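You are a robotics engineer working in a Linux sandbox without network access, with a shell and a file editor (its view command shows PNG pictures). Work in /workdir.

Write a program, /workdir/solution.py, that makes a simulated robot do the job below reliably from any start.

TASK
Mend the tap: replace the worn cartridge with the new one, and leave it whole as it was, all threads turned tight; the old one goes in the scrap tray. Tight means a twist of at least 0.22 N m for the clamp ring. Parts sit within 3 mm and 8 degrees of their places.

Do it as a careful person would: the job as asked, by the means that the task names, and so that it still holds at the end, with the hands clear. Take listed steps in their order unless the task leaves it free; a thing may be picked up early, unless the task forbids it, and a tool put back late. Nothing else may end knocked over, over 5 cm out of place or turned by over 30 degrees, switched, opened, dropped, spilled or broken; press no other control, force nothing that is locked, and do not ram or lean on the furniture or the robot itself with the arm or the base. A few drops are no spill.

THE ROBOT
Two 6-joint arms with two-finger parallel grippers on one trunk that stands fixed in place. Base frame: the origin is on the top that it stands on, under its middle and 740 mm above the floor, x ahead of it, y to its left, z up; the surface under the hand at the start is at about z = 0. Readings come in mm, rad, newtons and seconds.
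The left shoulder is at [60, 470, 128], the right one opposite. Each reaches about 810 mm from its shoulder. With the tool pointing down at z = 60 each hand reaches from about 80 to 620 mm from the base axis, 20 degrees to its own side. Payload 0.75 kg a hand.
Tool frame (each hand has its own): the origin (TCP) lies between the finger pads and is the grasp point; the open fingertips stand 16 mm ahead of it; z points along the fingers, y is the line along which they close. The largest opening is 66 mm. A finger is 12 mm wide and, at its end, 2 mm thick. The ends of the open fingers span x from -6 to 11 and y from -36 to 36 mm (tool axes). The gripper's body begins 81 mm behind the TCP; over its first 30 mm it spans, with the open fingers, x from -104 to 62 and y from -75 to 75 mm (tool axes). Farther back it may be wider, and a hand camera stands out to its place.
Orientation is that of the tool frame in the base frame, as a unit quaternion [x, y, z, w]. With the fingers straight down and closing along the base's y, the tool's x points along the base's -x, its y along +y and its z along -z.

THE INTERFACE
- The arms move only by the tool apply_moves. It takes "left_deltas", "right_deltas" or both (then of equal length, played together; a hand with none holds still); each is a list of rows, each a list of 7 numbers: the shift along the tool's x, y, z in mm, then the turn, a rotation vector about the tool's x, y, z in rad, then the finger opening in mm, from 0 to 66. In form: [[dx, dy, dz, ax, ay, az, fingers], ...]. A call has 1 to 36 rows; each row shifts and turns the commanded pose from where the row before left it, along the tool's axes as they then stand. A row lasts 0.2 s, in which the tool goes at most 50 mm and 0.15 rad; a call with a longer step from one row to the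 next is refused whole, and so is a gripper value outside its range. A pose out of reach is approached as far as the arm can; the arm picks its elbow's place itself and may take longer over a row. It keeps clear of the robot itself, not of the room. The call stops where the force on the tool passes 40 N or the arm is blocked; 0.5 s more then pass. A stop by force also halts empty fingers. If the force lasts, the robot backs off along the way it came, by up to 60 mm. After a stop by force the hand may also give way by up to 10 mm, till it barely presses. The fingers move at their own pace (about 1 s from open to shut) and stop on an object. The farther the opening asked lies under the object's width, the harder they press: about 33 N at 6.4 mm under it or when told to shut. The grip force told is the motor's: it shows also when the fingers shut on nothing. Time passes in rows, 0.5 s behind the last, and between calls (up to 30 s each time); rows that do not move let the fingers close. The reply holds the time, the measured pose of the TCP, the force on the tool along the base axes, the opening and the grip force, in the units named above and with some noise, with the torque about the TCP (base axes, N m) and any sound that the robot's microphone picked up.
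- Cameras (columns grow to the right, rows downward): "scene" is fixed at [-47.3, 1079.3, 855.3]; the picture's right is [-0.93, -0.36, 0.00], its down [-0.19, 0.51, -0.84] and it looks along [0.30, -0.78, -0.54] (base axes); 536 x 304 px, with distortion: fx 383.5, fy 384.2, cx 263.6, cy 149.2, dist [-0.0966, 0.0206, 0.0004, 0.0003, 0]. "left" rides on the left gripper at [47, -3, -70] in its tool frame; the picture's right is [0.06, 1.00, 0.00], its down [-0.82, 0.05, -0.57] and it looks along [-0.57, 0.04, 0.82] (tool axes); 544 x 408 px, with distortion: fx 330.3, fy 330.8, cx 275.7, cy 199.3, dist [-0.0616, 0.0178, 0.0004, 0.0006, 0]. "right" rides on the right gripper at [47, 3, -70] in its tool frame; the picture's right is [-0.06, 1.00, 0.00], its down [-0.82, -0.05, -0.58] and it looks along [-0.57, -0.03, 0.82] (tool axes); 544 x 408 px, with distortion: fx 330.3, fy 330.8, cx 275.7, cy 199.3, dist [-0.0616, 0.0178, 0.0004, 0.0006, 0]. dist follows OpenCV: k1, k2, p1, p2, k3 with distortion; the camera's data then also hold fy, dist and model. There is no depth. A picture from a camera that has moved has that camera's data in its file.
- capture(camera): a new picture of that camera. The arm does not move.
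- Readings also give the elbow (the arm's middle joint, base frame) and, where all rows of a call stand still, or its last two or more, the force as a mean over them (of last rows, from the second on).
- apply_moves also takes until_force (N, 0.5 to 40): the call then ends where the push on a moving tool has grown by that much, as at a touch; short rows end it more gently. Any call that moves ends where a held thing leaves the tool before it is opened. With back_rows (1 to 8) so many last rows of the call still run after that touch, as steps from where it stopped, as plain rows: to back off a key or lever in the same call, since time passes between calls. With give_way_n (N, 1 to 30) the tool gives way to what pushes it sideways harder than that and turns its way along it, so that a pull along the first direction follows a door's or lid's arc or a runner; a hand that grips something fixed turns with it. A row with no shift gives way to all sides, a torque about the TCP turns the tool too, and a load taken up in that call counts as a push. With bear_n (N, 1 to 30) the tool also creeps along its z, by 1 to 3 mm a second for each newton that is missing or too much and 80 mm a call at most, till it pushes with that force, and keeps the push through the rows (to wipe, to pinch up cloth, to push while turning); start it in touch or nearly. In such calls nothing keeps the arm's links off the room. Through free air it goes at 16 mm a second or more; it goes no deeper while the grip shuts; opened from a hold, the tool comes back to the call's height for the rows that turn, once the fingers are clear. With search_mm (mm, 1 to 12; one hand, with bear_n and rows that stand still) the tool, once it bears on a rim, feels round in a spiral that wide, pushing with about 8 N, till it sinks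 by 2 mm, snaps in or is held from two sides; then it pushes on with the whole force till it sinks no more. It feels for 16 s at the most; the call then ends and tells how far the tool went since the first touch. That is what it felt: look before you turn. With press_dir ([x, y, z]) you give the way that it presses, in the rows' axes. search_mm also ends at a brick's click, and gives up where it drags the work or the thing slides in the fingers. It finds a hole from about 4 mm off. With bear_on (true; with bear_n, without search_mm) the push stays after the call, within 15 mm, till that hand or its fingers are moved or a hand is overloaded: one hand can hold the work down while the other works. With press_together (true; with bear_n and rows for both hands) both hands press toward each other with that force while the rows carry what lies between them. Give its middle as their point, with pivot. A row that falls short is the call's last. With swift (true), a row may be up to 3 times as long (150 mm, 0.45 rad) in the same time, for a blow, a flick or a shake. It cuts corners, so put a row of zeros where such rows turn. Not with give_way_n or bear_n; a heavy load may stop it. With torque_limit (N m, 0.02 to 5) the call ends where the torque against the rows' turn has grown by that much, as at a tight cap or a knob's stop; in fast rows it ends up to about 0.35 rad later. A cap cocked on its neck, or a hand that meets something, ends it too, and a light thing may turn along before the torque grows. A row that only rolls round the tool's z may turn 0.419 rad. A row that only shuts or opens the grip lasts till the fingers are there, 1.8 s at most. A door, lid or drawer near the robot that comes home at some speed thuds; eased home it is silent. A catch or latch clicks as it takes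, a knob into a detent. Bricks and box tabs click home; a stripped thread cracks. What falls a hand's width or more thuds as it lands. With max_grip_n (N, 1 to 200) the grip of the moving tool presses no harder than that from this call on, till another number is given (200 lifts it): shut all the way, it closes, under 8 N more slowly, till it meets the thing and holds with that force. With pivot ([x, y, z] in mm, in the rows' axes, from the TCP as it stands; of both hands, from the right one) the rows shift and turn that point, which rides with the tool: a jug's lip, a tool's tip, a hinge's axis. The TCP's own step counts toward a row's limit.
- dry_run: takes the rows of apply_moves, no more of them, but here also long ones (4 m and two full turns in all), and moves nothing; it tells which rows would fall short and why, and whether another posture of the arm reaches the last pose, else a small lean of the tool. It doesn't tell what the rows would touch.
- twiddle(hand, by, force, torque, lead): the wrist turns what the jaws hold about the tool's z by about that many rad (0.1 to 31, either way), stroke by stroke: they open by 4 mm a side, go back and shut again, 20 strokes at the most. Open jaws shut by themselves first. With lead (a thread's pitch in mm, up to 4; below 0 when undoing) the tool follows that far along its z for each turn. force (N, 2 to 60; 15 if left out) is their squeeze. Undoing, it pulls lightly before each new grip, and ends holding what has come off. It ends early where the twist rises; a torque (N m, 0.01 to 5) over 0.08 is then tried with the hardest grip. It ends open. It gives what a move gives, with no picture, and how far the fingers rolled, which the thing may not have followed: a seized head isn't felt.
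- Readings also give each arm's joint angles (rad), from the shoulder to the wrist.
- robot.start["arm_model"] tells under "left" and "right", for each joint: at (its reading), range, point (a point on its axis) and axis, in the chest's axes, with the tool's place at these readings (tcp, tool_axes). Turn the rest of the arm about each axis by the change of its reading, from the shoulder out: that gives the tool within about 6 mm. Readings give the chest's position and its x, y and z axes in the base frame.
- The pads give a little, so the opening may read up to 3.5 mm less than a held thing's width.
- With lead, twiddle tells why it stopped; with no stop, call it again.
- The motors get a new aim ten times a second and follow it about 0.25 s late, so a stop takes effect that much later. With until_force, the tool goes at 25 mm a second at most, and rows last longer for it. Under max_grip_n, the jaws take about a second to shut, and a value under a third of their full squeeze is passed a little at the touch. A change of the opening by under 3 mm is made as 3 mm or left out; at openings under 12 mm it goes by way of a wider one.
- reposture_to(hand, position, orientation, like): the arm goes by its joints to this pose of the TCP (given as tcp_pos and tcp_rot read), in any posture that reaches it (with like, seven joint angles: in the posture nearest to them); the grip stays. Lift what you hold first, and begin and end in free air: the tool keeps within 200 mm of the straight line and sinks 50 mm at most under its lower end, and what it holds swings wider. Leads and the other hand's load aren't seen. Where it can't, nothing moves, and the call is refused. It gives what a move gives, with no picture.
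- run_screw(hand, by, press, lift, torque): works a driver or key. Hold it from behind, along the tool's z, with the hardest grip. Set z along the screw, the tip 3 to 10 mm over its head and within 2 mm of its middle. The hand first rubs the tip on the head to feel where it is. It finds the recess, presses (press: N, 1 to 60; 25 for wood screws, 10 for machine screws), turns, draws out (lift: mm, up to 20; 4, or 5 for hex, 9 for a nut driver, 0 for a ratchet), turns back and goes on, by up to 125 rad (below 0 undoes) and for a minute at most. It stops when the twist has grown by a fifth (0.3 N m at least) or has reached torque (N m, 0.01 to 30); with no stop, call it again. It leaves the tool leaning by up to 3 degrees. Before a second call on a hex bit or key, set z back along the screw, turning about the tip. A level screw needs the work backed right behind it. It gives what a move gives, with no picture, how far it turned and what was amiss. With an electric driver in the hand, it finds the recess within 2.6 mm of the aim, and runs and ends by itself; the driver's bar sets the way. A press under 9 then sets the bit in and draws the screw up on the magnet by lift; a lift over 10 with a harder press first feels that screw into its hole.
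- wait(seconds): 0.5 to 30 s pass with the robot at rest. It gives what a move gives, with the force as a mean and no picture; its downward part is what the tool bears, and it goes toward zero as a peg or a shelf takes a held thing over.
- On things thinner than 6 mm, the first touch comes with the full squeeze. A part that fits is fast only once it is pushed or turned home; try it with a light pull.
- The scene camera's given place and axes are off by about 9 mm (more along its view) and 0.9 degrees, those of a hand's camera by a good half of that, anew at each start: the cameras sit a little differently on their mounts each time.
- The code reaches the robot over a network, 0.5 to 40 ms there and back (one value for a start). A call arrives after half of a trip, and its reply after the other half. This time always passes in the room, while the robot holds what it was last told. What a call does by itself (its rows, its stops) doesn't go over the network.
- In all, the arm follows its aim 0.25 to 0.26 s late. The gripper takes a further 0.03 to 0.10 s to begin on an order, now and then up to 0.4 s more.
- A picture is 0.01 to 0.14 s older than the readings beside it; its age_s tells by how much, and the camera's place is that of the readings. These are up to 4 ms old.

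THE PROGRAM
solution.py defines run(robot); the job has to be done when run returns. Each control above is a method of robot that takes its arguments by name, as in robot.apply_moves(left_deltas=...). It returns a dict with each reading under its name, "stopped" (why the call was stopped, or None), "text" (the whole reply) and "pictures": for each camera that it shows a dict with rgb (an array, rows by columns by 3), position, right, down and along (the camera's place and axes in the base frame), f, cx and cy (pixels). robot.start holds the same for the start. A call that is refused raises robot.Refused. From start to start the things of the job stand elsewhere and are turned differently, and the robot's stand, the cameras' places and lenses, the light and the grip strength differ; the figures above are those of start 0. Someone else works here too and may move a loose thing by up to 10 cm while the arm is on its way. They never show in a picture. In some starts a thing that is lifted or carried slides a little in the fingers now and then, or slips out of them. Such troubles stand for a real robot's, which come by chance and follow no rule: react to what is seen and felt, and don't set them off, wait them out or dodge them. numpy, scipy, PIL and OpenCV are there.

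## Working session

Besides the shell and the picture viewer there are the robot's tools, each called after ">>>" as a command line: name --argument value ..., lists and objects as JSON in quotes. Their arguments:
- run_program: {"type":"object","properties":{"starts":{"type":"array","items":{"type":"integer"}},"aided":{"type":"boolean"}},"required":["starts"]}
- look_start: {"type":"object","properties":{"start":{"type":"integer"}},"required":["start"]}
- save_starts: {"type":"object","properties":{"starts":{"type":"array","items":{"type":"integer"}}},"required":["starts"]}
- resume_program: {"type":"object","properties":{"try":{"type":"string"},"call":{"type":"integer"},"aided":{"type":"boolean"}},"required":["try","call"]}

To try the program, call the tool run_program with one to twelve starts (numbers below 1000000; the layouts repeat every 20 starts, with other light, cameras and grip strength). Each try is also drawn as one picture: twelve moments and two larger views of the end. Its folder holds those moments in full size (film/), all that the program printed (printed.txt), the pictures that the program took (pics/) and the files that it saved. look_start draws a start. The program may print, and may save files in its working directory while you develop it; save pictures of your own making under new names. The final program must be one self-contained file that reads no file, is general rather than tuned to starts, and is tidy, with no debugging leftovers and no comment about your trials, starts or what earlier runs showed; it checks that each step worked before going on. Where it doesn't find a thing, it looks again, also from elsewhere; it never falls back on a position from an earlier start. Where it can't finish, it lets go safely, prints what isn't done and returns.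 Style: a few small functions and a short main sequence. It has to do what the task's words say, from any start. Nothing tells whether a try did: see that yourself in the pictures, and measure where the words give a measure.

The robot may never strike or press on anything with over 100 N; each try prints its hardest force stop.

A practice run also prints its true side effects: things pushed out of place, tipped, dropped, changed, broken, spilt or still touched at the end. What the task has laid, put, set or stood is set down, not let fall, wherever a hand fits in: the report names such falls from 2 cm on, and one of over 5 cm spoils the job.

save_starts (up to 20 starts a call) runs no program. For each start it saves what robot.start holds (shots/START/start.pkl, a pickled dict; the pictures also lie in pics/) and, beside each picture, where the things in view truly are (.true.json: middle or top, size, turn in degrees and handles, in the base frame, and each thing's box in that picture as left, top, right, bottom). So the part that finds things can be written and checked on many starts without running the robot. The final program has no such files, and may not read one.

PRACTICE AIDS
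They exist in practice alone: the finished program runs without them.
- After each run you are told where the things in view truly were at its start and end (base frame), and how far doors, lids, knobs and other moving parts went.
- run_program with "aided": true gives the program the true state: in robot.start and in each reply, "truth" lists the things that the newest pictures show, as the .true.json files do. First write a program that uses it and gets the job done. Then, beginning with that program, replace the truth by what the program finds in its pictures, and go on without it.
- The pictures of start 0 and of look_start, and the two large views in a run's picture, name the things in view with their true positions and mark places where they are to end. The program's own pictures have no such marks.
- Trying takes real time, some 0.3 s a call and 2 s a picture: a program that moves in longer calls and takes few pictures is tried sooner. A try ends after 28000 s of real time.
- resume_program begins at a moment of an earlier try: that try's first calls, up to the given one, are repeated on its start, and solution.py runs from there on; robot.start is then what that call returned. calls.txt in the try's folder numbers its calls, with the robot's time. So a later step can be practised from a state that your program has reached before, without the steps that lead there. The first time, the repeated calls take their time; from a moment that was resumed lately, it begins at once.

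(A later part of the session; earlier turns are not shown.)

```bash
cd /workdir && wc -l src/*.py && cat src/a_geom.py src/b_view.py src/c_calib.py
```

```text
  123 src/a_geom.py
  105 src/b_view.py
  120 src/c_calib.py
  178 src/d_parts.py
  199 src/e_arm.py
  209 src/f_bench.py
  511 src/g_work.py
 1445 total
"""Replace the cartridge of a mixer tap.

All places are in the tap's frame (mm): the origin lies on the table under the
tap's axis, the spout points along -x and z is up. Each arm finds this frame,
and its own errors, by looking at the tap's wooden plate.
"""
from dataclasses import dataclass
from itertools import chain

import cv2
import numpy as np
from scipy.ndimage import gaussian_filter1d, map_coordinates
from scipy.spatial.transform import Rotation

UP = np.array([0., 0., 1.])
PLATE = np.array([45., 60., 14.])  # half length, half width, thickness
SCREWS = np.array([(x, y, 14.5) for x in (-35, 35) for y in (-50, 50)])
# One finger's outline as the hand camera sees it (tool axes, y from the pad).
FINGER = np.array([(16., 19.6, -25.), (7.8, 1.4, 16.), (7.75, 0., 16.),
                   (-2.15, 0., 16.), (-20.6, 5.1, -35.)])
REACH = 555.  # from the shoulder, for work with the fingers down
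SWEEP = 4.8  # rad by which the wrist turns the ring in one grip
TIGHT = .36  # N m, with a margin over the 0.22 asked
LOOKOUTS = ((190, 200, -45), (150, 170, -15), (240, 200, -80), (150, 170, -120), (150, 260, 10))
LEAN = .7  # rad by which the hand can lean close over the table
SEEN, SURE = .26, .35  # the likeness from which a part counts as seen, and as seen beyond doubt


class Failed(Exception):
    """A step that cannot be carried out."""


# ---------------------------------------------------------------- geometry

def turn(vector):
    return cv2.Rodrigues(np.asarray(vector, float))[0]


def turn_of(matrix):
    return Rotation.from_matrix(matrix[:3, :3]).as_rotvec()


def frame(place=(0, 0, 0), axes=None):
    result = np.eye(4)
    result[:3, 3] = place
    if axes is not None:
        result[:3, :3] = axes
    return result


def inverse(pose):
    return frame(-pose[:3, :3].T @ pose[:3, 3], pose[:3, :3].T)


def carry(pose, points):
    return np.asarray(points, float) @ pose[:3, :3].T + pose[:3, 3]


def nudged(pose, change):
    """The pose shifted by change[:3] and turned in place by change[3:6]."""
    return frame(pose[:3, 3] + change[:3], turn(change[3:6]) @ pose[:3, :3])


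def gap(pose, goal):
    """The change that takes a pose to a goal."""
    return np.r_[goal[:3, 3] - pose[:3, 3], turn_of(goal[:3, :3] @ pose[:3, :3].T)]


def upright(place, yaw=0.):
    return frame(place, turn(UP * yaw))


def yaw_of(pose):
    return np.arctan2(pose[1, 0], pose[0, 0])


def tilt_of(pose):
    return np.arccos(np.clip(pose[2, 2], -1, 1))


def lies(pose):
    return abs(pose[2, 2]) < .5


def hand_down(place, yaw=0.):
    """A tool pose with the fingers down and the camera facing along yaw."""
    return frame(place, turn(UP * yaw) @ np.diag([-1., 1., -1.]))


def grasp(height, yaw=0., lean=0.):
    """A tool pose with the middle of the fingertips on the z axis."""
    return hand_down(UP * (height - 9), yaw) @ frame(axes=turn((0, lean, 0))) @ frame((-2.5, 0, -9))


def raised(pose, height):
    return frame(UP * height) @ pose


def wrap(angle):
    return (angle + np.pi) % (2 * np.pi) - np.pi


def unit(vectors):
    return vectors / (np.linalg.norm(vectors, axis=-1, keepdims=True) + 1e-12)


def slopes(function, x, steps):
    """The function's value and its change per step of each unknown."""
    value = function(x)
    return value, np.array([(function(x + 1e-3 * step) - value) * 1e3
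                            for step in np.diag(steps)]).T


def solve(misfit, x, spread, rounds=4):
    """Robust least squares; the unknowns are expected within spread of zero."""
    for k in range(rounds):
        value, slope = slopes(misfit, x, spread)
        weighted = slope.T / (1 + (value / (1.5 if k else 4)) ** 2)
        x = x - spread * np.linalg.solve(weighted @ slope + np.eye(len(x)),
                                         weighted @ value + x / spread)
    return x


# ---------------------------------------------------------------- pictures

def sample(image, pixels):
    return map_coordinates(image, [pixels[..., 1], pixels[..., 0]], order=1, cval=np.nan)


def camera_pose(picture):
    axes = np.c_[picture["right"], picture["down"], picture["along"]]
    return frame(picture["position"], Rotation.from_matrix(axes).as_matrix())


class View:
    """A picture, its lens and the pose that it was taken from."""

    def __init__(self, picture, pose, hand=None, width=66.):
        self.rgb = picture["rgb"].astype(np.float32)
        self.red, self.green, self.blue = cv2.split(cv2.GaussianBlur(self.rgb, (0, 0), .7))
        self.lens = np.array([[picture["f"], 0, picture["cx"]],
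                              [0, picture.get("fy", picture["f"]), picture["cy"]], [0, 0, 1.]])
        self.dist = np.array(picture.get("dist", np.zeros(5)), float)
        self.pose, self.hand, self.width = pose, hand, width

    def project(self, points, pose=None):
        seen = carry(inverse(self.pose if pose is None else pose), points)
        depth = np.maximum(seen[..., 2], 1)
        x, y = seen[..., 0] / depth, seen[..., 1] / depth
        k1, k2, p1, p2, k3 = self.dist
        r = np.minimum(x * x + y * y, 2)
        gain = 1 + r * (k1 + r * (k2 + r * k3))
        bent = np.stack([x * gain + 2 * p1 * x * y + p2 * (r + 2 * x * x),
                         y * gain + 2 * p2 * x * y + p1 * (r + 2 * y * y)], -1)
        return bent * np.diag(self.lens)[:2] + self.lens[:2, 2]

    def at_height(self, pixels, height):
        """Where the rays through the pixels meet a level plane."""
        flat = cv2.undistortPoints(np.array(pixels, float).reshape(-1, 1, 2), self.lens, self.dist)
        rays = np.c_[flat[:, 0], np.ones(len(flat))] @ self.pose[:3, :3].T
        return self.pose[:3, 3] + rays * (height - self.pose[2, 3]) / np.minimum(rays[:, 2:], -1e-3)

    def normals(self, points, tangents):
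        """The pixels of outline points and the directions across the outline."""
        pixels = self.project(points)
        along = unit(self.project(points + .2 * unit(tangents)) - pixels)
        return pixels, along[:, ::-1] * (-1, 1)

    def colour(self, name):
        r, g, b = self.red + 6, self.green + 6, self.blue + 6
        bluish = (b > 1.15 * r) & (b > 30)
        r0, b0 = [channel / np.median(np.r_[channel[bluish & (b > 45)], 1]) for channel in (r, b)]
        vivid = b0 - r0 > .1 * (b0 + 1)  # bluer than the table
        return {"table": bluish & ~vivid,
                "blue": vivid,
                "chrome": ~bluish & (r < 1.5 * b),
                "wood": (g > 1.12 * b) & (r > 1.07 * g) & (r < 1.9 * g) & (g > 35),
                "brass": (g > 1.4 * b) & (r > g) & (r < 1.8 * g),
                "red": (r > 1.9 * g) & (r > 1.6 * b)}[name].astype(np.float32)

    def edges(self, blur):
        """Each pixel's edge as a complex number: its clearness, at twice its direction."""
        image = cv2.GaussianBlur(self.rgb, (0, 0), blur)
        down, right = np.gradient(image * blur, axis=(0, 1))
        squared = ((down - 1j * right) ** 2).sum(-1)
        nearby = cv2.dilate(abs(squared), np.ones((2 * int(blur + 1.2) + 1,) * 2))
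        return squared / (nearby + 1.2)

    def blot(self, image, points):
        """Blots out what a body with these corners hides."""
        cv2.fillConvexPoly(image, cv2.convexHull(self.project(points).astype(np.int32)), np.nan)

    def behind_fingers(self, points):
        pixels, across = self.project(points), carry(inverse(self.hand), points)[..., 1]
        hidden = np.zeros(across.shape, bool)
        for side in (-1, 1):
            corners = self.project(carry(self.hand, (FINGER + (0, self.width / 2, 0)) * (1, side, 1)))
            normals = unit(np.diff(corners, axis=0))[:, ::-1] * (-side, side)
            inside = (pixels @ normals.T - (corners[1:] * normals).sum(1)).max(-1) < 2
            hidden |= inside & (side * across > self.width / 2)
        return hidden


def scan_lines(pixels, normals, reach):
    return pixels[:, None] + np.arange(-reach - 3, reach + 3.1, .5)[:, None] * normals[:, None]


def rise(image, lines):
    return gaussian_filter1d(sample(image, lines), 1.2, axis=1, order=1)


def strongest(lines, strength, allowed, least):
    """The best edge on each scan line, to a fraction of a pixel, and whether it is one."""
    strength = np.nan_to_num(strength)
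    score = np.where(allowed, strength, 0)[:, 6:-6]
    i, k = np.arange(len(score)), score.argmax(1) + 6
    a, b, c = strength[i, k - 1], strength[i, k], strength[i, k + 1]
    shift = .5 * (a - c) / np.minimum(a - 2 * b + c, -1e-6)
    found = (score.max(1) > least) & (b >= a) & (b >= c)
    return lines[i, k] + shift[:, None] * (lines[:, 1] - lines[:, 0]), found


def grid(half_x, half_y, step, height=0.):
    x, y = np.meshgrid(np.arange(-half_x, half_x + step / 2, step),
                       np.arange(-half_y, half_y + step / 2, step), indexing="ij")
    return np.stack([x, y, np.full_like(x, height)], -1)


# ------------------------------------------- the fingers and the tap's plate

def finger_outline(width):
    shares = (np.linspace(0, .95, 30), np.linspace(.4, .6, 3),
              np.linspace(.12, .88, 14), np.linspace(.06, 1, 30))
    points, tangents = [], []
    for side in (-1, 1):
        corners = (FINGER + (0, width / 2, 0)) * (1, side, 1)
        for start, end, share in zip(corners, corners[1:], shares):
            points.append(start + share[:, None] * (end - start))
            tangents.append(np.tile(side * (end - start), (len(share), 1)))
    return np.vstack(points), np.vstack(tangents)


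def fit_mount(view, width):
    """The camera's true pose on the hand, from the fingers' outline, or None."""
    given, grey = view.pose, (view.red + view.green + view.blue) / 3
    points, tangents = finger_outline(width)
    normals = view.normals(points, tangents)[1][::3]
    shifts = np.stack(np.meshgrid(*[np.arange(-14, 14.1, 1.4)] * 3), -1).reshape(-1, 1, 3)
    pixels = view.project(points[::3] - shifts)
    black = np.percentile(grey, 12) + 16
    dark = cv2.GaussianBlur((grey < black).astype(np.float32), (0, 0), 2)
    score = np.nansum(sample(dark, pixels - 5 * normals) - sample(dark, pixels + 5 * normals), 1)
    x = np.r_[shifts[score.argmax(), 0], 0, 0, 0]
    for reach in (8, 4, 2):
        view.pose = nudged(given, x)
        pixels, normals = view.normals(points, tangents)
        lines = scan_lines(pixels, normals, reach)
        edge, found = strongest(lines, rise(grey, lines), np.roll(sample(grey, lines), 7, 1) < black, 2)

        def misfit(x):
            return ((view.project(points, nudged(given, x)) - edge) * normals).sum(1)[found] * 6 / reach
        x = solve(misfit, x, np.repeat([5, .007], 3))
    return nudged(given, x) if (abs(misfit(x)) < 2).sum() > 90 else None


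def spot_plate(view, half, yaws):
    """The pose near the origin where the picture looks most like the plate, and a score."""
    cells = grid(half + 84, half + 84, 3., PLATE[2])
    pixels = view.project(cells)
    wood = np.nan_to_num(sample(view.colour("wood"), pixels))
    table = np.nan_to_num(sample(view.colour("table"), pixels))
    best = (-1, None)
    for yaw in yaws:
        outside = (abs(grid(84, 84, 3.) @ turn(UP * yaw)) - PLATE)[..., :2].max(-1)
        inner, outer = (outside < 0) & (outside > -16), (outside > 3) & (outside < 15)
        score = np.minimum(*[cv2.matchTemplate(image, (band / band.sum()).astype(np.float32), cv2.TM_CCORR)
                             for image, band in ((wood - table, inner), (table - wood, outer))])
        i, j = np.unravel_index(score.argmax(), score.shape)
        if score[i, j] > best[0]:
            best = (score[i, j], upright(cells[i + 28, j + 28] * (1, 1, 0), yaw))
    return best


def plate_edges(view, reach):
    """Points on the plate's top edges, the pixels where they are seen, and their normals."""
    points, tangents, eye = [], [], view.pose[:3, 3]
    for out in np.array([(1., 0, 0), (0, 1, 0), (-1, 0, 0), (0, -1, 0)]):
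        along = np.cross(UP, out)
        length = abs(along) @ PLATE - 3
        if not .015 < (out @ eye - abs(out) @ PLATE) / eye[2] < .2:  # a thin side face blurs the edge
            steps = np.arange(-length, length + .1, 1.5)[:, None]
            points.append((out + UP) * PLATE + steps * along)
            tangents.append(np.tile(along, (len(steps), 1)))
    points = np.vstack(points)
    pixels, normals = view.normals(points, np.vstack(tangents))
    lines = scan_lines(pixels, normals, reach)
    side = np.maximum(0, ((view.project(points * (1, 1, 0)) - pixels) * normals).sum(1))
    beyond = sample(view.blue - view.red, lines + ((side + 4)[:, None] * normals)[:, None])
    allowed = (np.roll(sample(view.colour("wood"), lines), 6, 1) > .5) & (beyond > 0)
    edge, found = strongest(lines, rise(-view.red, lines), allowed, 3)
    return points[found], edge[found], normals[found]


def screw_pixel(view, place):
    """The middle of the grey screw head near a place on the plate, or None."""
    patch = grid(7, 7, .35)
    radius = np.linalg.norm(patch, axis=-1)
    rim = (radius > 5.8) & (radius < 7)
    for _ in range(4):
        pixels = view.project(patch + place)
        red, blue = sample(view.red, pixels), sample(view.blue, pixels)
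        if np.isnan(red).any():
            return None
        warmth = np.percentile((blue / (red + 1))[radius < 4], 85) * red - blue
        around = np.median(warmth[rim])
        if around < 12:
            return None
        head = np.clip(1.5 - 2 * warmth / around, 0, 1) * (radius < 6)
        place = place + (head[..., None] * patch).sum((0, 1)) / head.sum()
    clean = np.percentile(warmth[rim], 3) > .5 * around and 22 < head.sum() * .35 ** 2 < 70
    return view.project(place) if clean else None


def fit_plate(view, spread):
    """Corrects the view's pose by the plate; gives the weight of that measurement, or None."""
    start, x, spread = view.pose, np.zeros(7), np.r_[np.repeat(spread, 3), .2]
    for reach in (14, 7, 4, 2.5, 2):
        points, edge, normals = plate_edges(view, reach)
        screws = [(place, screw_pixel(view, place)) for place in SCREWS if reach < 10]
        screws = [pair for pair in screws if pair[1] is not None]

        def misfit(x):
            pose = nudged(start, x)
            parts = [((view.project(points, pose) - edge) * normals).sum(1) + x[6]]
            parts += [view.project(place, pose) - pixel for place, pixel in screws] * 8
            return np.concatenate(parts) * 5 / reach
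        x = solve(misfit, x, spread)
        view.pose = nudged(start, x)
    value, slope = slopes(misfit, x, spread)
    good = abs(value) < 2
    if VERB: print('   plate', good.sum(), len(good), len(screws), x[:3], np.degrees(x[3:6]), '%.2f %.2f' % (x[6], value[good].std() * .4))  #DEV
    if good.sum() < 90 or good.mean() < .93 or len(screws) < 2 or np.linalg.norm((x / spread)[:6]) > 4:
        view.pose = start
        return None
    known = np.linalg.inv(slope[good].T @ slope[good] / 4 + np.eye(7))[:6, :6]
    return known * np.outer(spread[:6], spread[:6])
```

```bash
cd /workdir && cat src/d_parts.py src/e_arm.py
```

```text
# ------------------------------------------------------------------- parts

def circle(radius, middle, count=36):
    angles = np.linspace(0, 2 * np.pi, count + 1)
    return np.c_[np.cos(angles), np.sin(angles), 0 * angles] * radius / np.cos(np.pi / count) + middle


def path(corners, step=2.5):
    corners = np.array(corners, float)
    sides = [np.linspace(a, b, int(np.linalg.norm(b - a) / step) + 1, endpoint=False)
             for a, b in zip(corners, corners[1:])]
    return np.vstack(sides + [corners[-1:]])


def prism(back, front, half, low, high):
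    """The top and the upright edges of a block."""
    top = np.array([(back, -half, high), (front, -half, high), (front, half, high), (back, half, high)])
    return [path(top[[0, 1, 2, 3, 0]])] + [path([corner, (*corner[:2], low)]) for corner in top if low < high]


class Shape:
    """A part's looks: a turned profile (radius, height), further edges, and coloured spots."""

    def __init__(self, profile, rims, lines, spots):
        self.profile, self.round = np.array(profile, float), not lines
        lines = [circle(r, (0, 0, z), int(12 + 1.5 * r)) for r, z in rims] + lines
        self.points = np.vstack([(line[1:] + line[:-1]) / 2 for line in lines])
        self.tangents = unit(np.vstack([np.diff(line, axis=0) for line in lines]))
        self.spots = {name: np.array(points, float) for name, points in spots.items()}
        self.radius, self.height = self.profile.max(0)
        self.walls = np.array([(r, z) for (r, low), (upper, high) in zip(profile, profile[1:])
                               if r == upper > 5 for z in np.arange(low + 2, high, 3)])
        self.hull = np.vstack([self.points] + [circle(r, 0) for r in np.arange(self.radius, 0, -8)])

    def in_sight(self, view, pose, points):
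        eye = carry(inverse(pose), view.pose[:3, 3])
        rays = points + np.geomspace(.4, 70, 24)[:, None, None] * unit(eye - points)
        limit = np.interp(rays[..., 2], self.profile[:, 1], self.profile[:, 0], 0, 0)
        covered = (np.hypot(rays[..., 0], rays[..., 1]) < limit - .1).any(0)
        return ~covered & ~view.behind_fingers(carry(pose, points))

    def outline(self, view, pose):
        """The edge points that show at a pose, and their tangents."""
        eye = carry(inverse(pose), view.pose[:3, 3])
        radii, heights = self.walls.T
        off = np.arccos(np.minimum(1, radii / (np.hypot(*eye[:2]) + 1e-6)))
        flanks = np.vstack([np.c_[radii * np.cos(angles), radii * np.sin(angles), heights]
                            for angles in np.arctan2(eye[1], eye[0]) + np.array([-off, off])])
        points = np.vstack([self.points, flanks])
        tangents = np.vstack([self.tangents, [UP] * len(flanks)])
        shown = self.in_sight(view, pose, points) & (abs((unit(eye - points) * tangents).sum(1)) < .97)
        return points[shown], tangents[shown]


def likeness(view, shape, pose, poses, edges, colours):
    """How well each of the poses, which all lie near one pose, explains the picture."""
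    def pixels_of(points):
        return view.project(points @ poses[:, :3, :3].transpose(0, 2, 1) + poses[:, None, :3, 3]) @ (1, 1j)

    def values(image, pixels):
        x, y = np.rint(pixels.real).astype(int), np.rint(pixels.imag).astype(int)
        inside = (x >= 0) & (y >= 0) & (x < image.shape[1]) & (y < image.shape[0])
        return image[y * inside, x * inside] * inside

    thin = 1 + len(poses) // 9000
    points, tangents = [array[::thin] for array in shape.outline(view, pose)]
    pixels = pixels_of(points)
    along = (pixels_of(points + .1 * tangents) - pixels) ** 2
    fit = (values(edges, pixels) * along.conj() / (abs(along) + 1e-12)).real.sum(1) / (len(points) + 15 / thin)
    tint = [values(colours[name], pixels_of(spots[np.argsort(spots @ pose[2, :3])[-13:]])).mean(1)
            for name, spots in shape.spots.items()]  # the uppermost spots, as the others mirror the table
    return fit - .6 * np.maximum(.6 - np.array(tint), 0).mean(0)


def fit_shape(view, shape, guess, spread, axes=np.eye(3)):
    """The best pose within spread of a guess (shifts and turns along the given axes), and its score."""
    FITS.append((CALLS[0], shape.tag, guess, spread, axes, view.pose, view.hand, view.width))  #DEV
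    random, spread = np.random.default_rng(0), np.array(spread) + 1e-6
    pivot = carry(guess, UP * shape.profile[1, 1])

    def poses_of(shares):
        changes = shares * spread
        turns = Rotation.from_rotvec(changes[:, 3:] @ axes.T).as_matrix()
        poses = np.tile(guess, (len(changes), 1, 1))
        poses[:, :3, :3] = turns @ guess[:3, :3]
        poses[:, :3, 3] = pivot + changes[:, :3] @ axes.T + turns @ (guess[:3, 3] - pivot)
        return poses

    normals = view.normals(carry(guess, shape.points), shape.tangents @ guess[:3, :3].T)[1]
    slope = slopes(lambda x: (view.project(carry(poses_of(x[None])[0], shape.points)) * normals).sum(1),
                   np.zeros(6), np.ones(6))[1]
    metric = slope.T @ slope / len(slope)  # how far the outline moves, in square pixels
    count = int(np.clip(12 * np.sqrt(np.linalg.det(metric / 4 + np.eye(6))), 1000, 30000))
    best, batches = np.zeros((1, 6)), random.uniform(-1, 1, (1, count, 6))
    for blur, keep, reach in ((2.5, 16, 2), (1.8, 12, 1.2), (1.3, 8, .7), (1, 5, .45), (.8, 3, .3),
                              (.8, 1, .2), (.8, 1, .2)):
        edges, colours = view.edges(blur), {name: view.colour(name) for name in shape.spots}
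        scores = np.concatenate([likeness(view, shape, pose, poses_of(batch), edges, colours)
                                 for pose, batch in zip(poses_of(best), batches)])
        ranked = rest = np.vstack(batches)[np.argsort(-scores)]
        best = np.zeros((0, 6))
        while len(rest) and len(best) < keep:
            best, apart = np.vstack([best, rest[0]]), rest - rest[0]
            rest = rest[(apart @ metric * apart).sum(1) > (2 * reach) ** 2]
        scatter = np.linalg.inv(metric / reach ** 2 + 8 * np.eye(6))
        batches = np.clip(best[:, None] + random.multivariate_normal(np.zeros(6), scatter, (len(best), 200)), -1, 1)
    return poses_of(ranked[:20].mean(0)[None])[0], scores.max()


@dataclass(eq=False)
class Part:
    """A part of the tap. Its heights on the tap are those of its foot."""

    name: str
    shape: Shape
    seat: float  # where it sits
    entry: float  # where it meets the tap on its way down
    grip: float  # the grasp point, above its foot
    width: float  # between the fingers
    proud: float = 0.  # how far above its seat it rests until it is made fast
    clear: float = 172.  # where it is free of the tap
    press: float = 0.  # the opening with which the fingertips press it home
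    turns: tuple = tuple(range(-180, 180, 15))  # the hand's yaws, in degrees, at which it can be gripped
    tilts: tuple = (0, 90, 180)  # the tilts, in degrees, at which it is looked for on the table
    rolled: Shape = None  # its looks when it lies, whichever side is up

    def __post_init__(self):
        self.pose = frame(UP * self.seat)
        self.shape.tag = (self.rolled or self.shape).tag = self.name.split()[0]  #DEV

    @property
    def place(self):
        return self.pose[:3, 3]

    @property
    def middle(self):
        return carry(self.pose, UP * self.shape.height / 2)

    def on_tap(self):
        return np.hypot(*self.place[:2]) < 15 and self.place[2] > 80

    def looks(self, pose):
        return self.rolled if self.rolled and lies(pose) else self.shape

    def resting(self, place, axes):
        """Its pose with these axes when it just touches the ground, its middle over a place."""
        middle, lowest = axes[:, 2] * self.shape.height / 2, (self.shape.hull @ axes[2]).min()
        return frame(np.subtract(place, (*middle[:2], lowest)), axes)


def cup(radius, height, hole, colour):
    profile = [(radius, 0), (radius, height - .8), (radius - .4, height)]
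    openings = [(radius - 3, .1)] + 2 * [(hole, height - .1)]
    spots = [circle(17, UP * height, 12)] + [circle(radius - 3, UP * z * height, 20) for z in (.2, .45, .7)]
    return Shape(profile, profile + openings, [], {colour: np.vstack(spots)})


def cartridge(name, colour):
    body = [(15, 0), (15, 35.2), (8.6, 35.3), (8.6, 43.3)]
    stem = prism(-4.6, 4.6, 4.6, 43.3, 64.9) + prism(-4.6, 4.6, 4.6, 43.3, 43.3) + prism(-3.4, 3.4, 3.4, 66.5, 66.5)
    key = prism(-18, -14.7, 3.5, 0, 29)[:2] + [path([(-18, 3.5, 0), (-18, 3.5, 29)])]
    spots = {colour: np.vstack([circle(12, UP * z, 8) for z in (8, 35)])}
    standing = Shape(body + [(4.6, 43.4), (4.6, 64.9), (3.4, 66.5)], body[1::2], stem + key, spots)
    rolled = Shape(body + [(5.3, 43.4), (5.3, 66)], body + [(15, 3.5), (15, 5.5), (5.3, 66)], [],
                   {colour: np.vstack([circle(11, UP * z, 12) for z in (12, 20, 28)])})
    return Part(name, standing, seat=92, entry=110, grip=64, width=8, clear=128,
                turns=(0, 90, -90, 180), tilts=(0, 90), rolled=rolled)


def lever():
    profile = [(22, 0), (22, 23.7), (20, 26.1)]
    lines = [circle(2.5, (-8, y, 26.1), 10) for y in (-6, 6)]
    lines.append(path([(-22, -11.8, 22.7), (-81.7, -7.8, 35.2), (-81.7, 7.8, 35.2), (-22, 11.8, 22.7)], 3))
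    spots = {"chrome": circle(16, UP * 26, 8), "red": [(-8, 6, 26)]}
    return Part("lever", Shape(profile, profile[1:], lines, spots), seat=140.5, entry=159, grip=24.5, width=42,
                press=20, turns=(0, 20, -20, 40, -40), tilts=(0,))


# -------------------------------------------------------------------- arms

class Arm:
    """One arm, moved by where its hand truly is rather than by where it is read."""

    JOINTS = (0, 1, 3, 4, 5, 6)
    BACK_OFF = np.array([.016, -.065, -.03, -.034, .03, .034])
    # Unknown errors: the tap's x, y and yaw, the table's height, six joint offsets.
    SPREAD = np.array([500, 500, 3, 2, .002, .02, .02, .05, .05, .05])

    def __init__(self, robot, side):
        self.robot, self.side, self.sign = robot, side, 1 if side == "left" else -1
        self.model = robot.start["arm_model"][side]
        self.chest = np.array(robot.start["chest position"])
        self.errors = np.zeros(len(self.SPREAD))
        self.sightings = []
        self.opening, self.load, self.held, self.sounds = 66., None, None, ""
        self.read(robot.start)
        self.mount = inverse(self.reading) @ camera_pose(robot.start["pictures"][side])

    def read(self, reply):
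        def value(name):
            return np.array(reply[f"{self.side}_{name}"], float)
        self.reading = frame(value("tcp_pos"), Rotation.from_quat(value("tcp_rot")).as_matrix())
        self.angles, self.force = value("joint angles"), value("contact_force")
        self.torque, self.width, self.squeeze = value("ft_torque"), float(value("width")), value("gripper_force")
        self.reply, self.sounds = reply, self.sounds + str(reply.get("heard") or "")

    def send(self, rows, **options):
        try:
            self.read(self.robot.apply_moves(**{f"{self.side}_deltas": np.array(rows, float).tolist()}, **options))
        except self.robot.Refused as refusal:
            raise Failed(f"a move was refused ({refusal})") from refusal
        if self.load and not self.holds(self.load):
            raise Failed(f"the {self.load.name} is slipping from the fingers")

    def chain(self, angles):
        pose = np.eye(4)
        for j, angle in zip(self.JOINTS, angles):
            axes = turn(np.array(self.model["axis"][j]) * (angle - self.model["at"][j]))
            point = self.chest + self.model["point"][j]
            pose = pose @ frame(point - axes @ point, axes)
        return pose

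    def correction(self, angles, errors):
        """Takes a pose as it is read to the true pose in the tap's frame."""
        angles = angles[list(self.JOINTS)]
        tap = upright((errors[0], errors[1], errors[3]), errors[2])
        return inverse(tap) @ self.chain(angles + errors[4:]) @ inverse(self.chain(angles))

    @property
    def pose(self):
        return self.correction(self.angles, self.errors) @ self.reading

    @property
    def place(self):
        return self.pose[:3, 3]

    def from_base(self, point):
        return carry(inverse(upright((*self.errors[:2], 0), self.errors[2])), point)

    @property
    def shoulder(self):
        return self.from_base(self.chest + self.model["point"][1])

    def bearing(self, place):
        return np.arctan2(*(place - self.shoulder)[1::-1])

    def unwound(self, pose):
        """The hand's yaw at a pose, counted the way round that the wrist can turn."""
        bearing = self.bearing(pose[:3, 3])
        return bearing + wrap(np.arctan2(-pose[0, 1], pose[1, 1]) - bearing)

    def distance(self, place):
        return np.hypot(*(place - self.shoulder)[:2])

    def inward(self, place):
        return unit((self.shoulder - place) * (1, 1, 0))

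    def holds(self, part):
        return abs(self.width - part.width) < 4 and self.squeeze > 12

    def in_reach(self, pose):
        """The pose, drawn toward the shoulder as far as the arm's length asks."""
        wrist = carry(pose, (0, 0, -200)) - self.shoulder
        out = wrist * (1, 1, 0)
        return frame(-unit(out) * max(0, np.linalg.norm(out) - np.sqrt(598 ** 2 - wrist[2] ** 2))) @ pose

    def look(self):
        picture = self.robot.capture(camera=self.side)["pictures"][self.side]
        View.arm = self  #DEV
        return View(picture, self.pose @ self.mount, self.pose, self.width)

    def learn(self, view, doubt):
        """Refits the arm's errors to all sightings of the plate, this one included."""
        camera, angles = self.reading @ self.mount, self.angles
        play = slopes(lambda e: gap(view.pose, self.correction(angles, e) @ camera), self.errors,
                      np.r_[.2, .2, 0, .2, np.full(6, .002)])[1]
        weight = np.linalg.inv(np.linalg.cholesky(doubt + play @ play.T))
        self.sightings.append((angles, camera, view.pose, weight))
        self.errors = solve(lambda e: np.concatenate([w @ gap(seen, self.correction(a, e) @ c) / 2
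                                                      for a, c, seen, w in self.sightings]),
                            self.errors, self.SPREAD)
        if VERB: print('   learn', self.errors[[0, 1, 3]], np.degrees(self.errors[[2, 4, 5, 6, 7, 8, 9]]), 'left', show(gap(self.pose, view.pose @ inverse(self.mount))))  #DEV

    def centre_on(self, part):
        """Takes the place where a seated part is seen as that of the tap's axis."""
        self.errors[:2] += (turn(UP * self.errors[2]) @ part.place)[:2]
        part.pose[:2, 3] = 0

    def rows(self, poses, step=30., spin=.14):
        """Rows that take the hand from where it is through the poses."""
        rows, here = [], self.pose
        for pose in poses:
            change = gap(here, pose)
            count = int(np.ceil(max(np.linalg.norm(change[:3]) / step, np.linalg.norm(change[3:]) / spin, 1)))
            for _ in range(count):
                there = nudged(here, change / count)
                row = inverse(here) @ there
                rows.append([*row[:3, 3], *turn_of(row), self.opening])
                here = there
        return rows

    def play(self, rows, **options):
        """Runs the rows; tells whether they ran to their end."""
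        for k in range(0, len(rows), 36):
            self.send(rows[k:k + 36], **options)
            if self.reply["stopped"]:
                return False
        return True

    def still(self, count):
        return [[0, 0, 0, 0, 0, 0, self.opening]] * count

    def shift(self, offset, step=30., **options):
        return self.play(self.rows([frame(offset) @ self.pose], step), **options)

    def go(self, goal, within=8., step=30., tries=3):
        """Moves to a pose, and corrects until the hand is that near to it."""
        while np.linalg.norm(gap(self.pose, goal) * np.repeat([1, 60], 3)) > within:
            tries -= 1
            if tries < 0 or not self.play(self.rows([goal], step)):
                return False
        return True

    def roll_to(self, yaw):
        spin = self.unwound(hand_down(self.place, yaw)) - self.unwound(self.pose)
        count = int(abs(spin) / .35) + 1
        self.play([[0, 0, 0, 0, 0, -spin / count, self.opening]] * count)

    def settle(self, goal, within=.9, level=2.5, tries=5):
        """Comes down onto a pose with every joint moving the same way as always, so that
        friction and play leave the hand at the same spot each time."""
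        for k in range(tries):
            angles = self.angles[list(self.JOINTS)]
            swing = self.chain(angles + self.BACK_OFF) @ inverse(self.chain(angles))
            aim = nudged(self.pose, gap(self.pose, goal) * (1 if k < 2 else .6))
            above = aim @ inverse(self.reading) @ swing @ self.reading
            self.play(self.rows([above, above, aim], 12) + self.still(1))
            miss = gap(self.pose, goal)
            if np.hypot(*miss[:2]) < within and abs(miss[2]) < level and np.linalg.norm(miss[3:]) < .02 * within:
                break
        if VERB: print('   settle', k + 1, show(miss))  #DEV

    def wobble_down(self, depth, radius, count=36, twist=0.):
        """Sinks while the wrist sways the fingers in a small circle."""
        start, wrist, poses = self.pose, frame((0, 0, -200)), []
        for k in range(1, count + 1):
            share = min(.4 + .8 * k / count, 1, (count - k) / 4)
            sway = share * radius / 200 * np.array([np.cos(k * .9), np.sin(k * .9), 0])
            poses.append(raised(start, -depth * k / count) @ wrist @ frame(axes=turn(sway)) @ inverse(wrist)
                         @ upright((0, 0, 0), share * twist * np.sin(k * .55)))
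        return self.play(self.rows(poses))

    def fingers(self, opening, **options):
        self.opening = float(np.clip(opening, 0, 66))
        self.play(self.still(2), **options)


def aim_camera(arm, eye, target):
    """The tool pose from which the hand's camera looks from eye at target."""
    along = unit(np.subtract(target, eye))
    right = unit(np.cross(UP, along))
    return frame(eye, np.c_[right, np.cross(along, right), along]) @ inverse(arm.mount)


def sight_plate(arm, search=0):
    """Looks at the plate and corrects the arm by it; gives the view, or None."""
    view = arm.look()
    if search:
        score, plate = spot_plate(view, search, [0.])
        view.pose = inverse(plate) @ view.pose
    doubt = fit_plate(view, (20, .06) if search else (4, .012))
    if doubt is None:
        return None
    arm.learn(view, doubt)
    return view
```

```bash
cd /workdir && cat src/f_bench.py
```

```text
# ------------------------------------------------------------------- table

class Bench:
    """The arms, the parts, and what is known of the table around the tap."""

    CELLS = grid(500, 500, 5.)

    def __init__(self, robot):
        self.left, self.right = self.arms = Arm(robot, "left"), Arm(robot, "right")
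        self.lever = lever()
        self.shroud = Part("shroud", cup(25.15, 46, 11.2, "chrome"), seat=92, entry=132, grip=35, width=48,
                           proud=2, press=34)
        self.ring = Part("ring", cup(22.05, 34, 10.4, "brass"), seat=98, entry=127, grip=26, width=43, proud=4)
        self.worn, self.new = cartridge("worn cartridge", "wood"), cartridge("new cartridge", "blue")
        self.parts = [self.lever, self.shroud, self.ring, self.worn, self.new]
        self.bare = np.zeros(self.CELLS.shape[:2], bool)
        self.tray, self.tray_cells = None, self.bare.copy()

    def shown_as(self, view, image, height=0.):
        seen = np.nan_to_num(sample(image, view.project(self.CELLS + UP * height))) > .5
        return cv2.medianBlur(seen.astype(np.uint8), 5) > 0

    def note(self, view):
        """Notes where the picture shows the bare table, and not just its image in the chrome."""
        table = view.colour("table")
        view.blot(table, np.vstack([circle(34, UP * z) for z in (0, 180)]))
        view.blot(table, np.vstack([circle(18, (x, 0, z)) for x in (0, -110) for z in (50, 95)]))
        self.bare |= self.shown_as(view, table) & ~view.behind_fingers(self.CELLS)

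    def other(self, arm):
        return self.right if arm is self.left else self.left

    def arm_for(self, place, wanted):
        """The wanted arm if it reaches the place, else the nearer one."""
        return wanted if wanted.distance(place) < REACH else min(self.arms, key=lambda arm: arm.distance(place))

    def distance(self, place):
        return np.linalg.norm((self.CELLS - place)[..., :2], axis=-1)

    def heights(self, without=None):
        """How high things stand at each cell; unknown things count as steep ridges."""
        plate = (abs(self.CELLS) <= PLATE).all(-1)
        unknown = cv2.morphologyEx(np.uint8(~(self.bare | plate | self.tray_cells)), cv2.MORPH_CLOSE, np.ones((5, 5)))
        hills = np.minimum(10 * cv2.distanceTransform(unknown, cv2.DIST_L2, 3), 270)
        heights = unknown * cv2.dilate(hills, np.ones((1, 31))) + 25 * self.tray_cells + PLATE[2] * plate
        mast = self.left.from_base((0, 0, 0))
        columns = [((0, 0, 110), 27), (mast + UP * 70, 55), (mast + UP * 270, 25)]
        columns += [((x, 0, 92), 14) for x in range(-110, 0, 10)]
        columns += [(part.place + UP * part.shape.height, part.shape.radius)
                    for part in self.parts if part is not without]
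        if without is not self.lever:
            columns += [(carry(self.lever.pose, (x, 0, 37)), 12) for x in range(-75, -20, 10)]
        for place, radius in columns:
            heights = np.maximum(heights, place[2] * (self.distance(place) < radius))
        return heights.astype(np.float32)

    def headroom(self, arm, poses, without=None):
        """How far each pose would have to rise for the hand and its load to clear everything."""
        half = arm.width / 2
        body = [grid(10, half + 5, 5., 16.), grid(20, half + 25, 10., -30.), grid(10, 20, 10., -60.) + (55, 0, 0)]
        body += [grid(80, 75, 15., depth) - (20, 0, 0) for depth in (-81., -115., -150.)]
        points = np.vstack([piece.reshape(-1, 3) for piece in body])
        if arm.load:
            points = np.vstack([points, carry(arm.held, arm.load.shape.hull)])
        heights = cv2.dilate(self.heights(without or arm.load), np.ones((3, 3)))
        places = np.array([carry(pose, points) for pose in poses])
        cells = np.clip(np.rint((places - self.CELLS[0, 0]) / 5).astype(int), 0, len(heights) - 1)
        return (heights[cells[..., 0], cells[..., 1]] - places[..., 2]).max(1)

    def free_spot(self, part, arms, near):
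        """A place on the bare table for a part, with room for the hand and in the arms' reach."""
        room, elbow_room = [5 * cv2.distanceTransform(np.uint8(self.heights(part) <= height), cv2.DIST_L2, 5)
                            for height in (0, part.grip + 70)]
        if part is self.lever:
            room = np.minimum(room, np.roll(room, 12, 0))
        reach, mast = np.array([self.distance(arm.shoulder) for arm in arms]), self.left.from_base((0, 0, 0))
        score = (np.minimum(room, 70) + np.minimum(elbow_room, 100) - .05 * self.distance(near)
                 - .3 * np.maximum(reach.max(0) - 490, 0))
        score[(reach.max(0) > REACH - 10) | (reach.min(0) < 200) | (room < part.shape.radius + 10)
              | (self.distance(mast) < 110) | (self.CELLS[..., 0] < mast[0] + 70)] = -np.inf
        if not np.isfinite(score.max()):
            raise Failed(f"there is no room for the {part.name}")
        return self.CELLS.reshape(-1, 3)[score.argmax()]


def travel(bench, arm, goal):
    """Takes the hand to a pose, over whatever stands in the way."""
    start = arm.pose
    change = gap(start, goal)[:3]
    spin = arm.unwound(goal) - arm.unwound(start)
    rest = gap(nudged(start, np.r_[0, 0, 0, 0, 0, spin]), goal)
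    shares = np.linspace(0, 1, 2 + int(max(np.linalg.norm(change) / 25, abs(spin) / .13)))
    way = [nudged(nudged(start, np.r_[0, 0, 0, 0, 0, spin * share]), rest * share) for share in shares]
    line = np.array([pose[2, 3] for pose in way])
    needed = line + np.maximum(bench.headroom(arm, way) + 14, 0)
    needed = np.minimum(np.maximum.accumulate(needed), np.maximum.accumulate(needed[::-1])[::-1])
    lifts = np.maximum(np.minimum(needed, 260) - line, 0)
    if lifts[0] > 4:
        arm.go(arm.in_reach(raised(start, lifts[0])), 6)
    way = [arm.in_reach(raised(pose, lift)) for pose, lift in zip(way[1:] + [goal], [*lifts[1:], 0])]
    if not arm.play(arm.rows(way, 15 if arm.load else 30)) or not arm.go(way[-1], 30):
        raise Failed(f"the {arm.side} arm did not get there: {arm.reply['stopped'] or 'it fell short'}")


def make_way(bench, arm):
    """Takes a hand up and off to its own side."""
    rest = hand_down(arm.from_base((190, 260 * arm.sign, 270)))
    if np.linalg.norm(arm.place - rest[:3, 3]) > 40:
        travel(bench, arm, rest)


def find_mount(arm):
    """Finds where the camera truly sits on the hand."""
    for x, y, yaw in LOOKOUTS:
        view = look_from(arm, x, arm.sign * y, arm.sign * yaw)
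        view.pose = arm.mount
        mount = fit_mount(view, arm.width)
        if mount is not None:
            print('mount', arm.side, show(gap(arm.mount, mount)))  #DEV
            arm.mount = mount
            return
    raise Failed(f"the {arm.side} hand's camera cannot make out its fingers")


def find_tap(arm):
    """Finds roughly where the tap stands; its spout has to face the robot, more or less."""
    for station in LOOKOUTS:
        score, plate = spot_plate(look_from(arm, *station), 450, np.radians(np.arange(-40, 41, 10)))
        print('find_tap', arm.side, score, plate[:3, 3], np.degrees(yaw_of(plate)))  #DEV
        if score > .3:
            arm.errors[:3] = *plate[:2, 3], yaw_of(plate)
            return
    raise Failed("the tap is nowhere to be seen")


def calibrate(arm, stations):
    """Measures the arm's errors by looking at the plate from the stations; gives the views."""
    views = []
    for shift in ((0, 0, 0), (-15, 0, 30), (15, 0, 50)):
        for *place, yaw in stations:
            arm.go(arm.in_reach(hand_down(np.add(place, shift), np.radians(yaw))))
            views.append(sight_plate(arm, 0 if arm.sightings else 40))
        if len(arm.sightings) >= len(stations) / 2:
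            return [view for view in views if view]
    raise Failed(f"the {arm.side} hand's camera cannot make out the tap's plate")


def look_from(arm, x, y, yaw):
    """Looks from high over a place given in the robot's own frame."""
    arm.go(hand_down(arm.from_base((x, y, 270)), np.radians(yaw)))
    return arm.look()


def patches(view, colour, height):
    """The patches of a colour, as if they lay at a height: middle, length and width of each."""
    mask = cv2.morphologyEx(view.colour(colour).astype(np.uint8), cv2.MORPH_OPEN, np.ones((3, 3)))
    for outline in cv2.findContours(mask, cv2.RETR_EXTERNAL, cv2.CHAIN_APPROX_NONE)[0]:
        middle, size, _ = cv2.minAreaRect(view.at_height(outline, height)[:, :2].astype(np.float32))
        yield np.array([*middle, 0]), max(size), min(size)


def spot_tray(bench, view):
    """Notes where the picture shows the scrap tray; tells whether it shows all of it."""
    for middle, length, width in sorted(patches(view, "red", 22), key=lambda patch: -patch[2]):
        whole = abs(length - 123) < 18 and abs(width - 93) < 18
        if whole or bench.tray is not None and width > 25 and np.linalg.norm(middle - bench.tray) < 170:
            bench.tray = middle
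            bench.tray_cells = bench.shown_as(view, view.colour("red"), 22) & (bench.distance(middle) < 85)
            return whole
    return False


def spot_cartridge(view, part):
    """Notes where the picture shows the new cartridge; tells whether it does."""
    for middle, length, width in patches(view, "blue", 25):
        if 22 < width < 45 and length < 80:
            pose, score = fit_shape(view, part.shape, frame(middle), (15, 15, 0, 0, 0, .8))
            print('blue', middle, length, width, score)  #DEV
            if score > SEEN:
                part.pose = pose
                return True
    return False


def survey(bench):
    """Calibrates both arms and finds the new cartridge, the tray and the free table."""
    left, right = bench.arms
    find_mount(right)
    find_mount(left)
    find_tap(left)
    views = calibrate(left, ((-70, 20, 260, 0), (-40, 0, 220, 0), (-50, 65, 215, 0), (-50, -50, 215, 0),
                             (50, 70, 215, -180), (45, 75, 215, -90), (0, 130, 170, -90), (-70, 125, 170, 0)))
    views.append(look_from(left, 130, 230, 0))
    right.errors[:3] = left.errors[:3]
    views += calibrate(right, ((0, -140, 270, 90), (50, -120, 200, 180), (-20, -130, 140, 90),
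                               (-70, -130, 200, 90), (-80, -130, 200, 0)))
    views += [look_from(left, 230, 340, -100), look_from(right, 170, -330, 130), look_from(right, 170, -330, 60),
              look_from(right, 100, -240, 0)]
    for view in views:
        bench.note(view)
    further = (look_from(arm, x, arm.sign * y, arm.sign * yaw) for x, y, yaw in LOOKOUTS for arm in bench.arms)
    tray = cartridge = False
    for view in chain(reversed(views), further):
        tray, cartridge = tray or spot_tray(bench, view), cartridge or spot_cartridge(view, bench.new)
        if tray and cartridge:
            return
    raise Failed(f"the {'new cartridge' if tray else 'scrap tray'} is nowhere to be seen")
```

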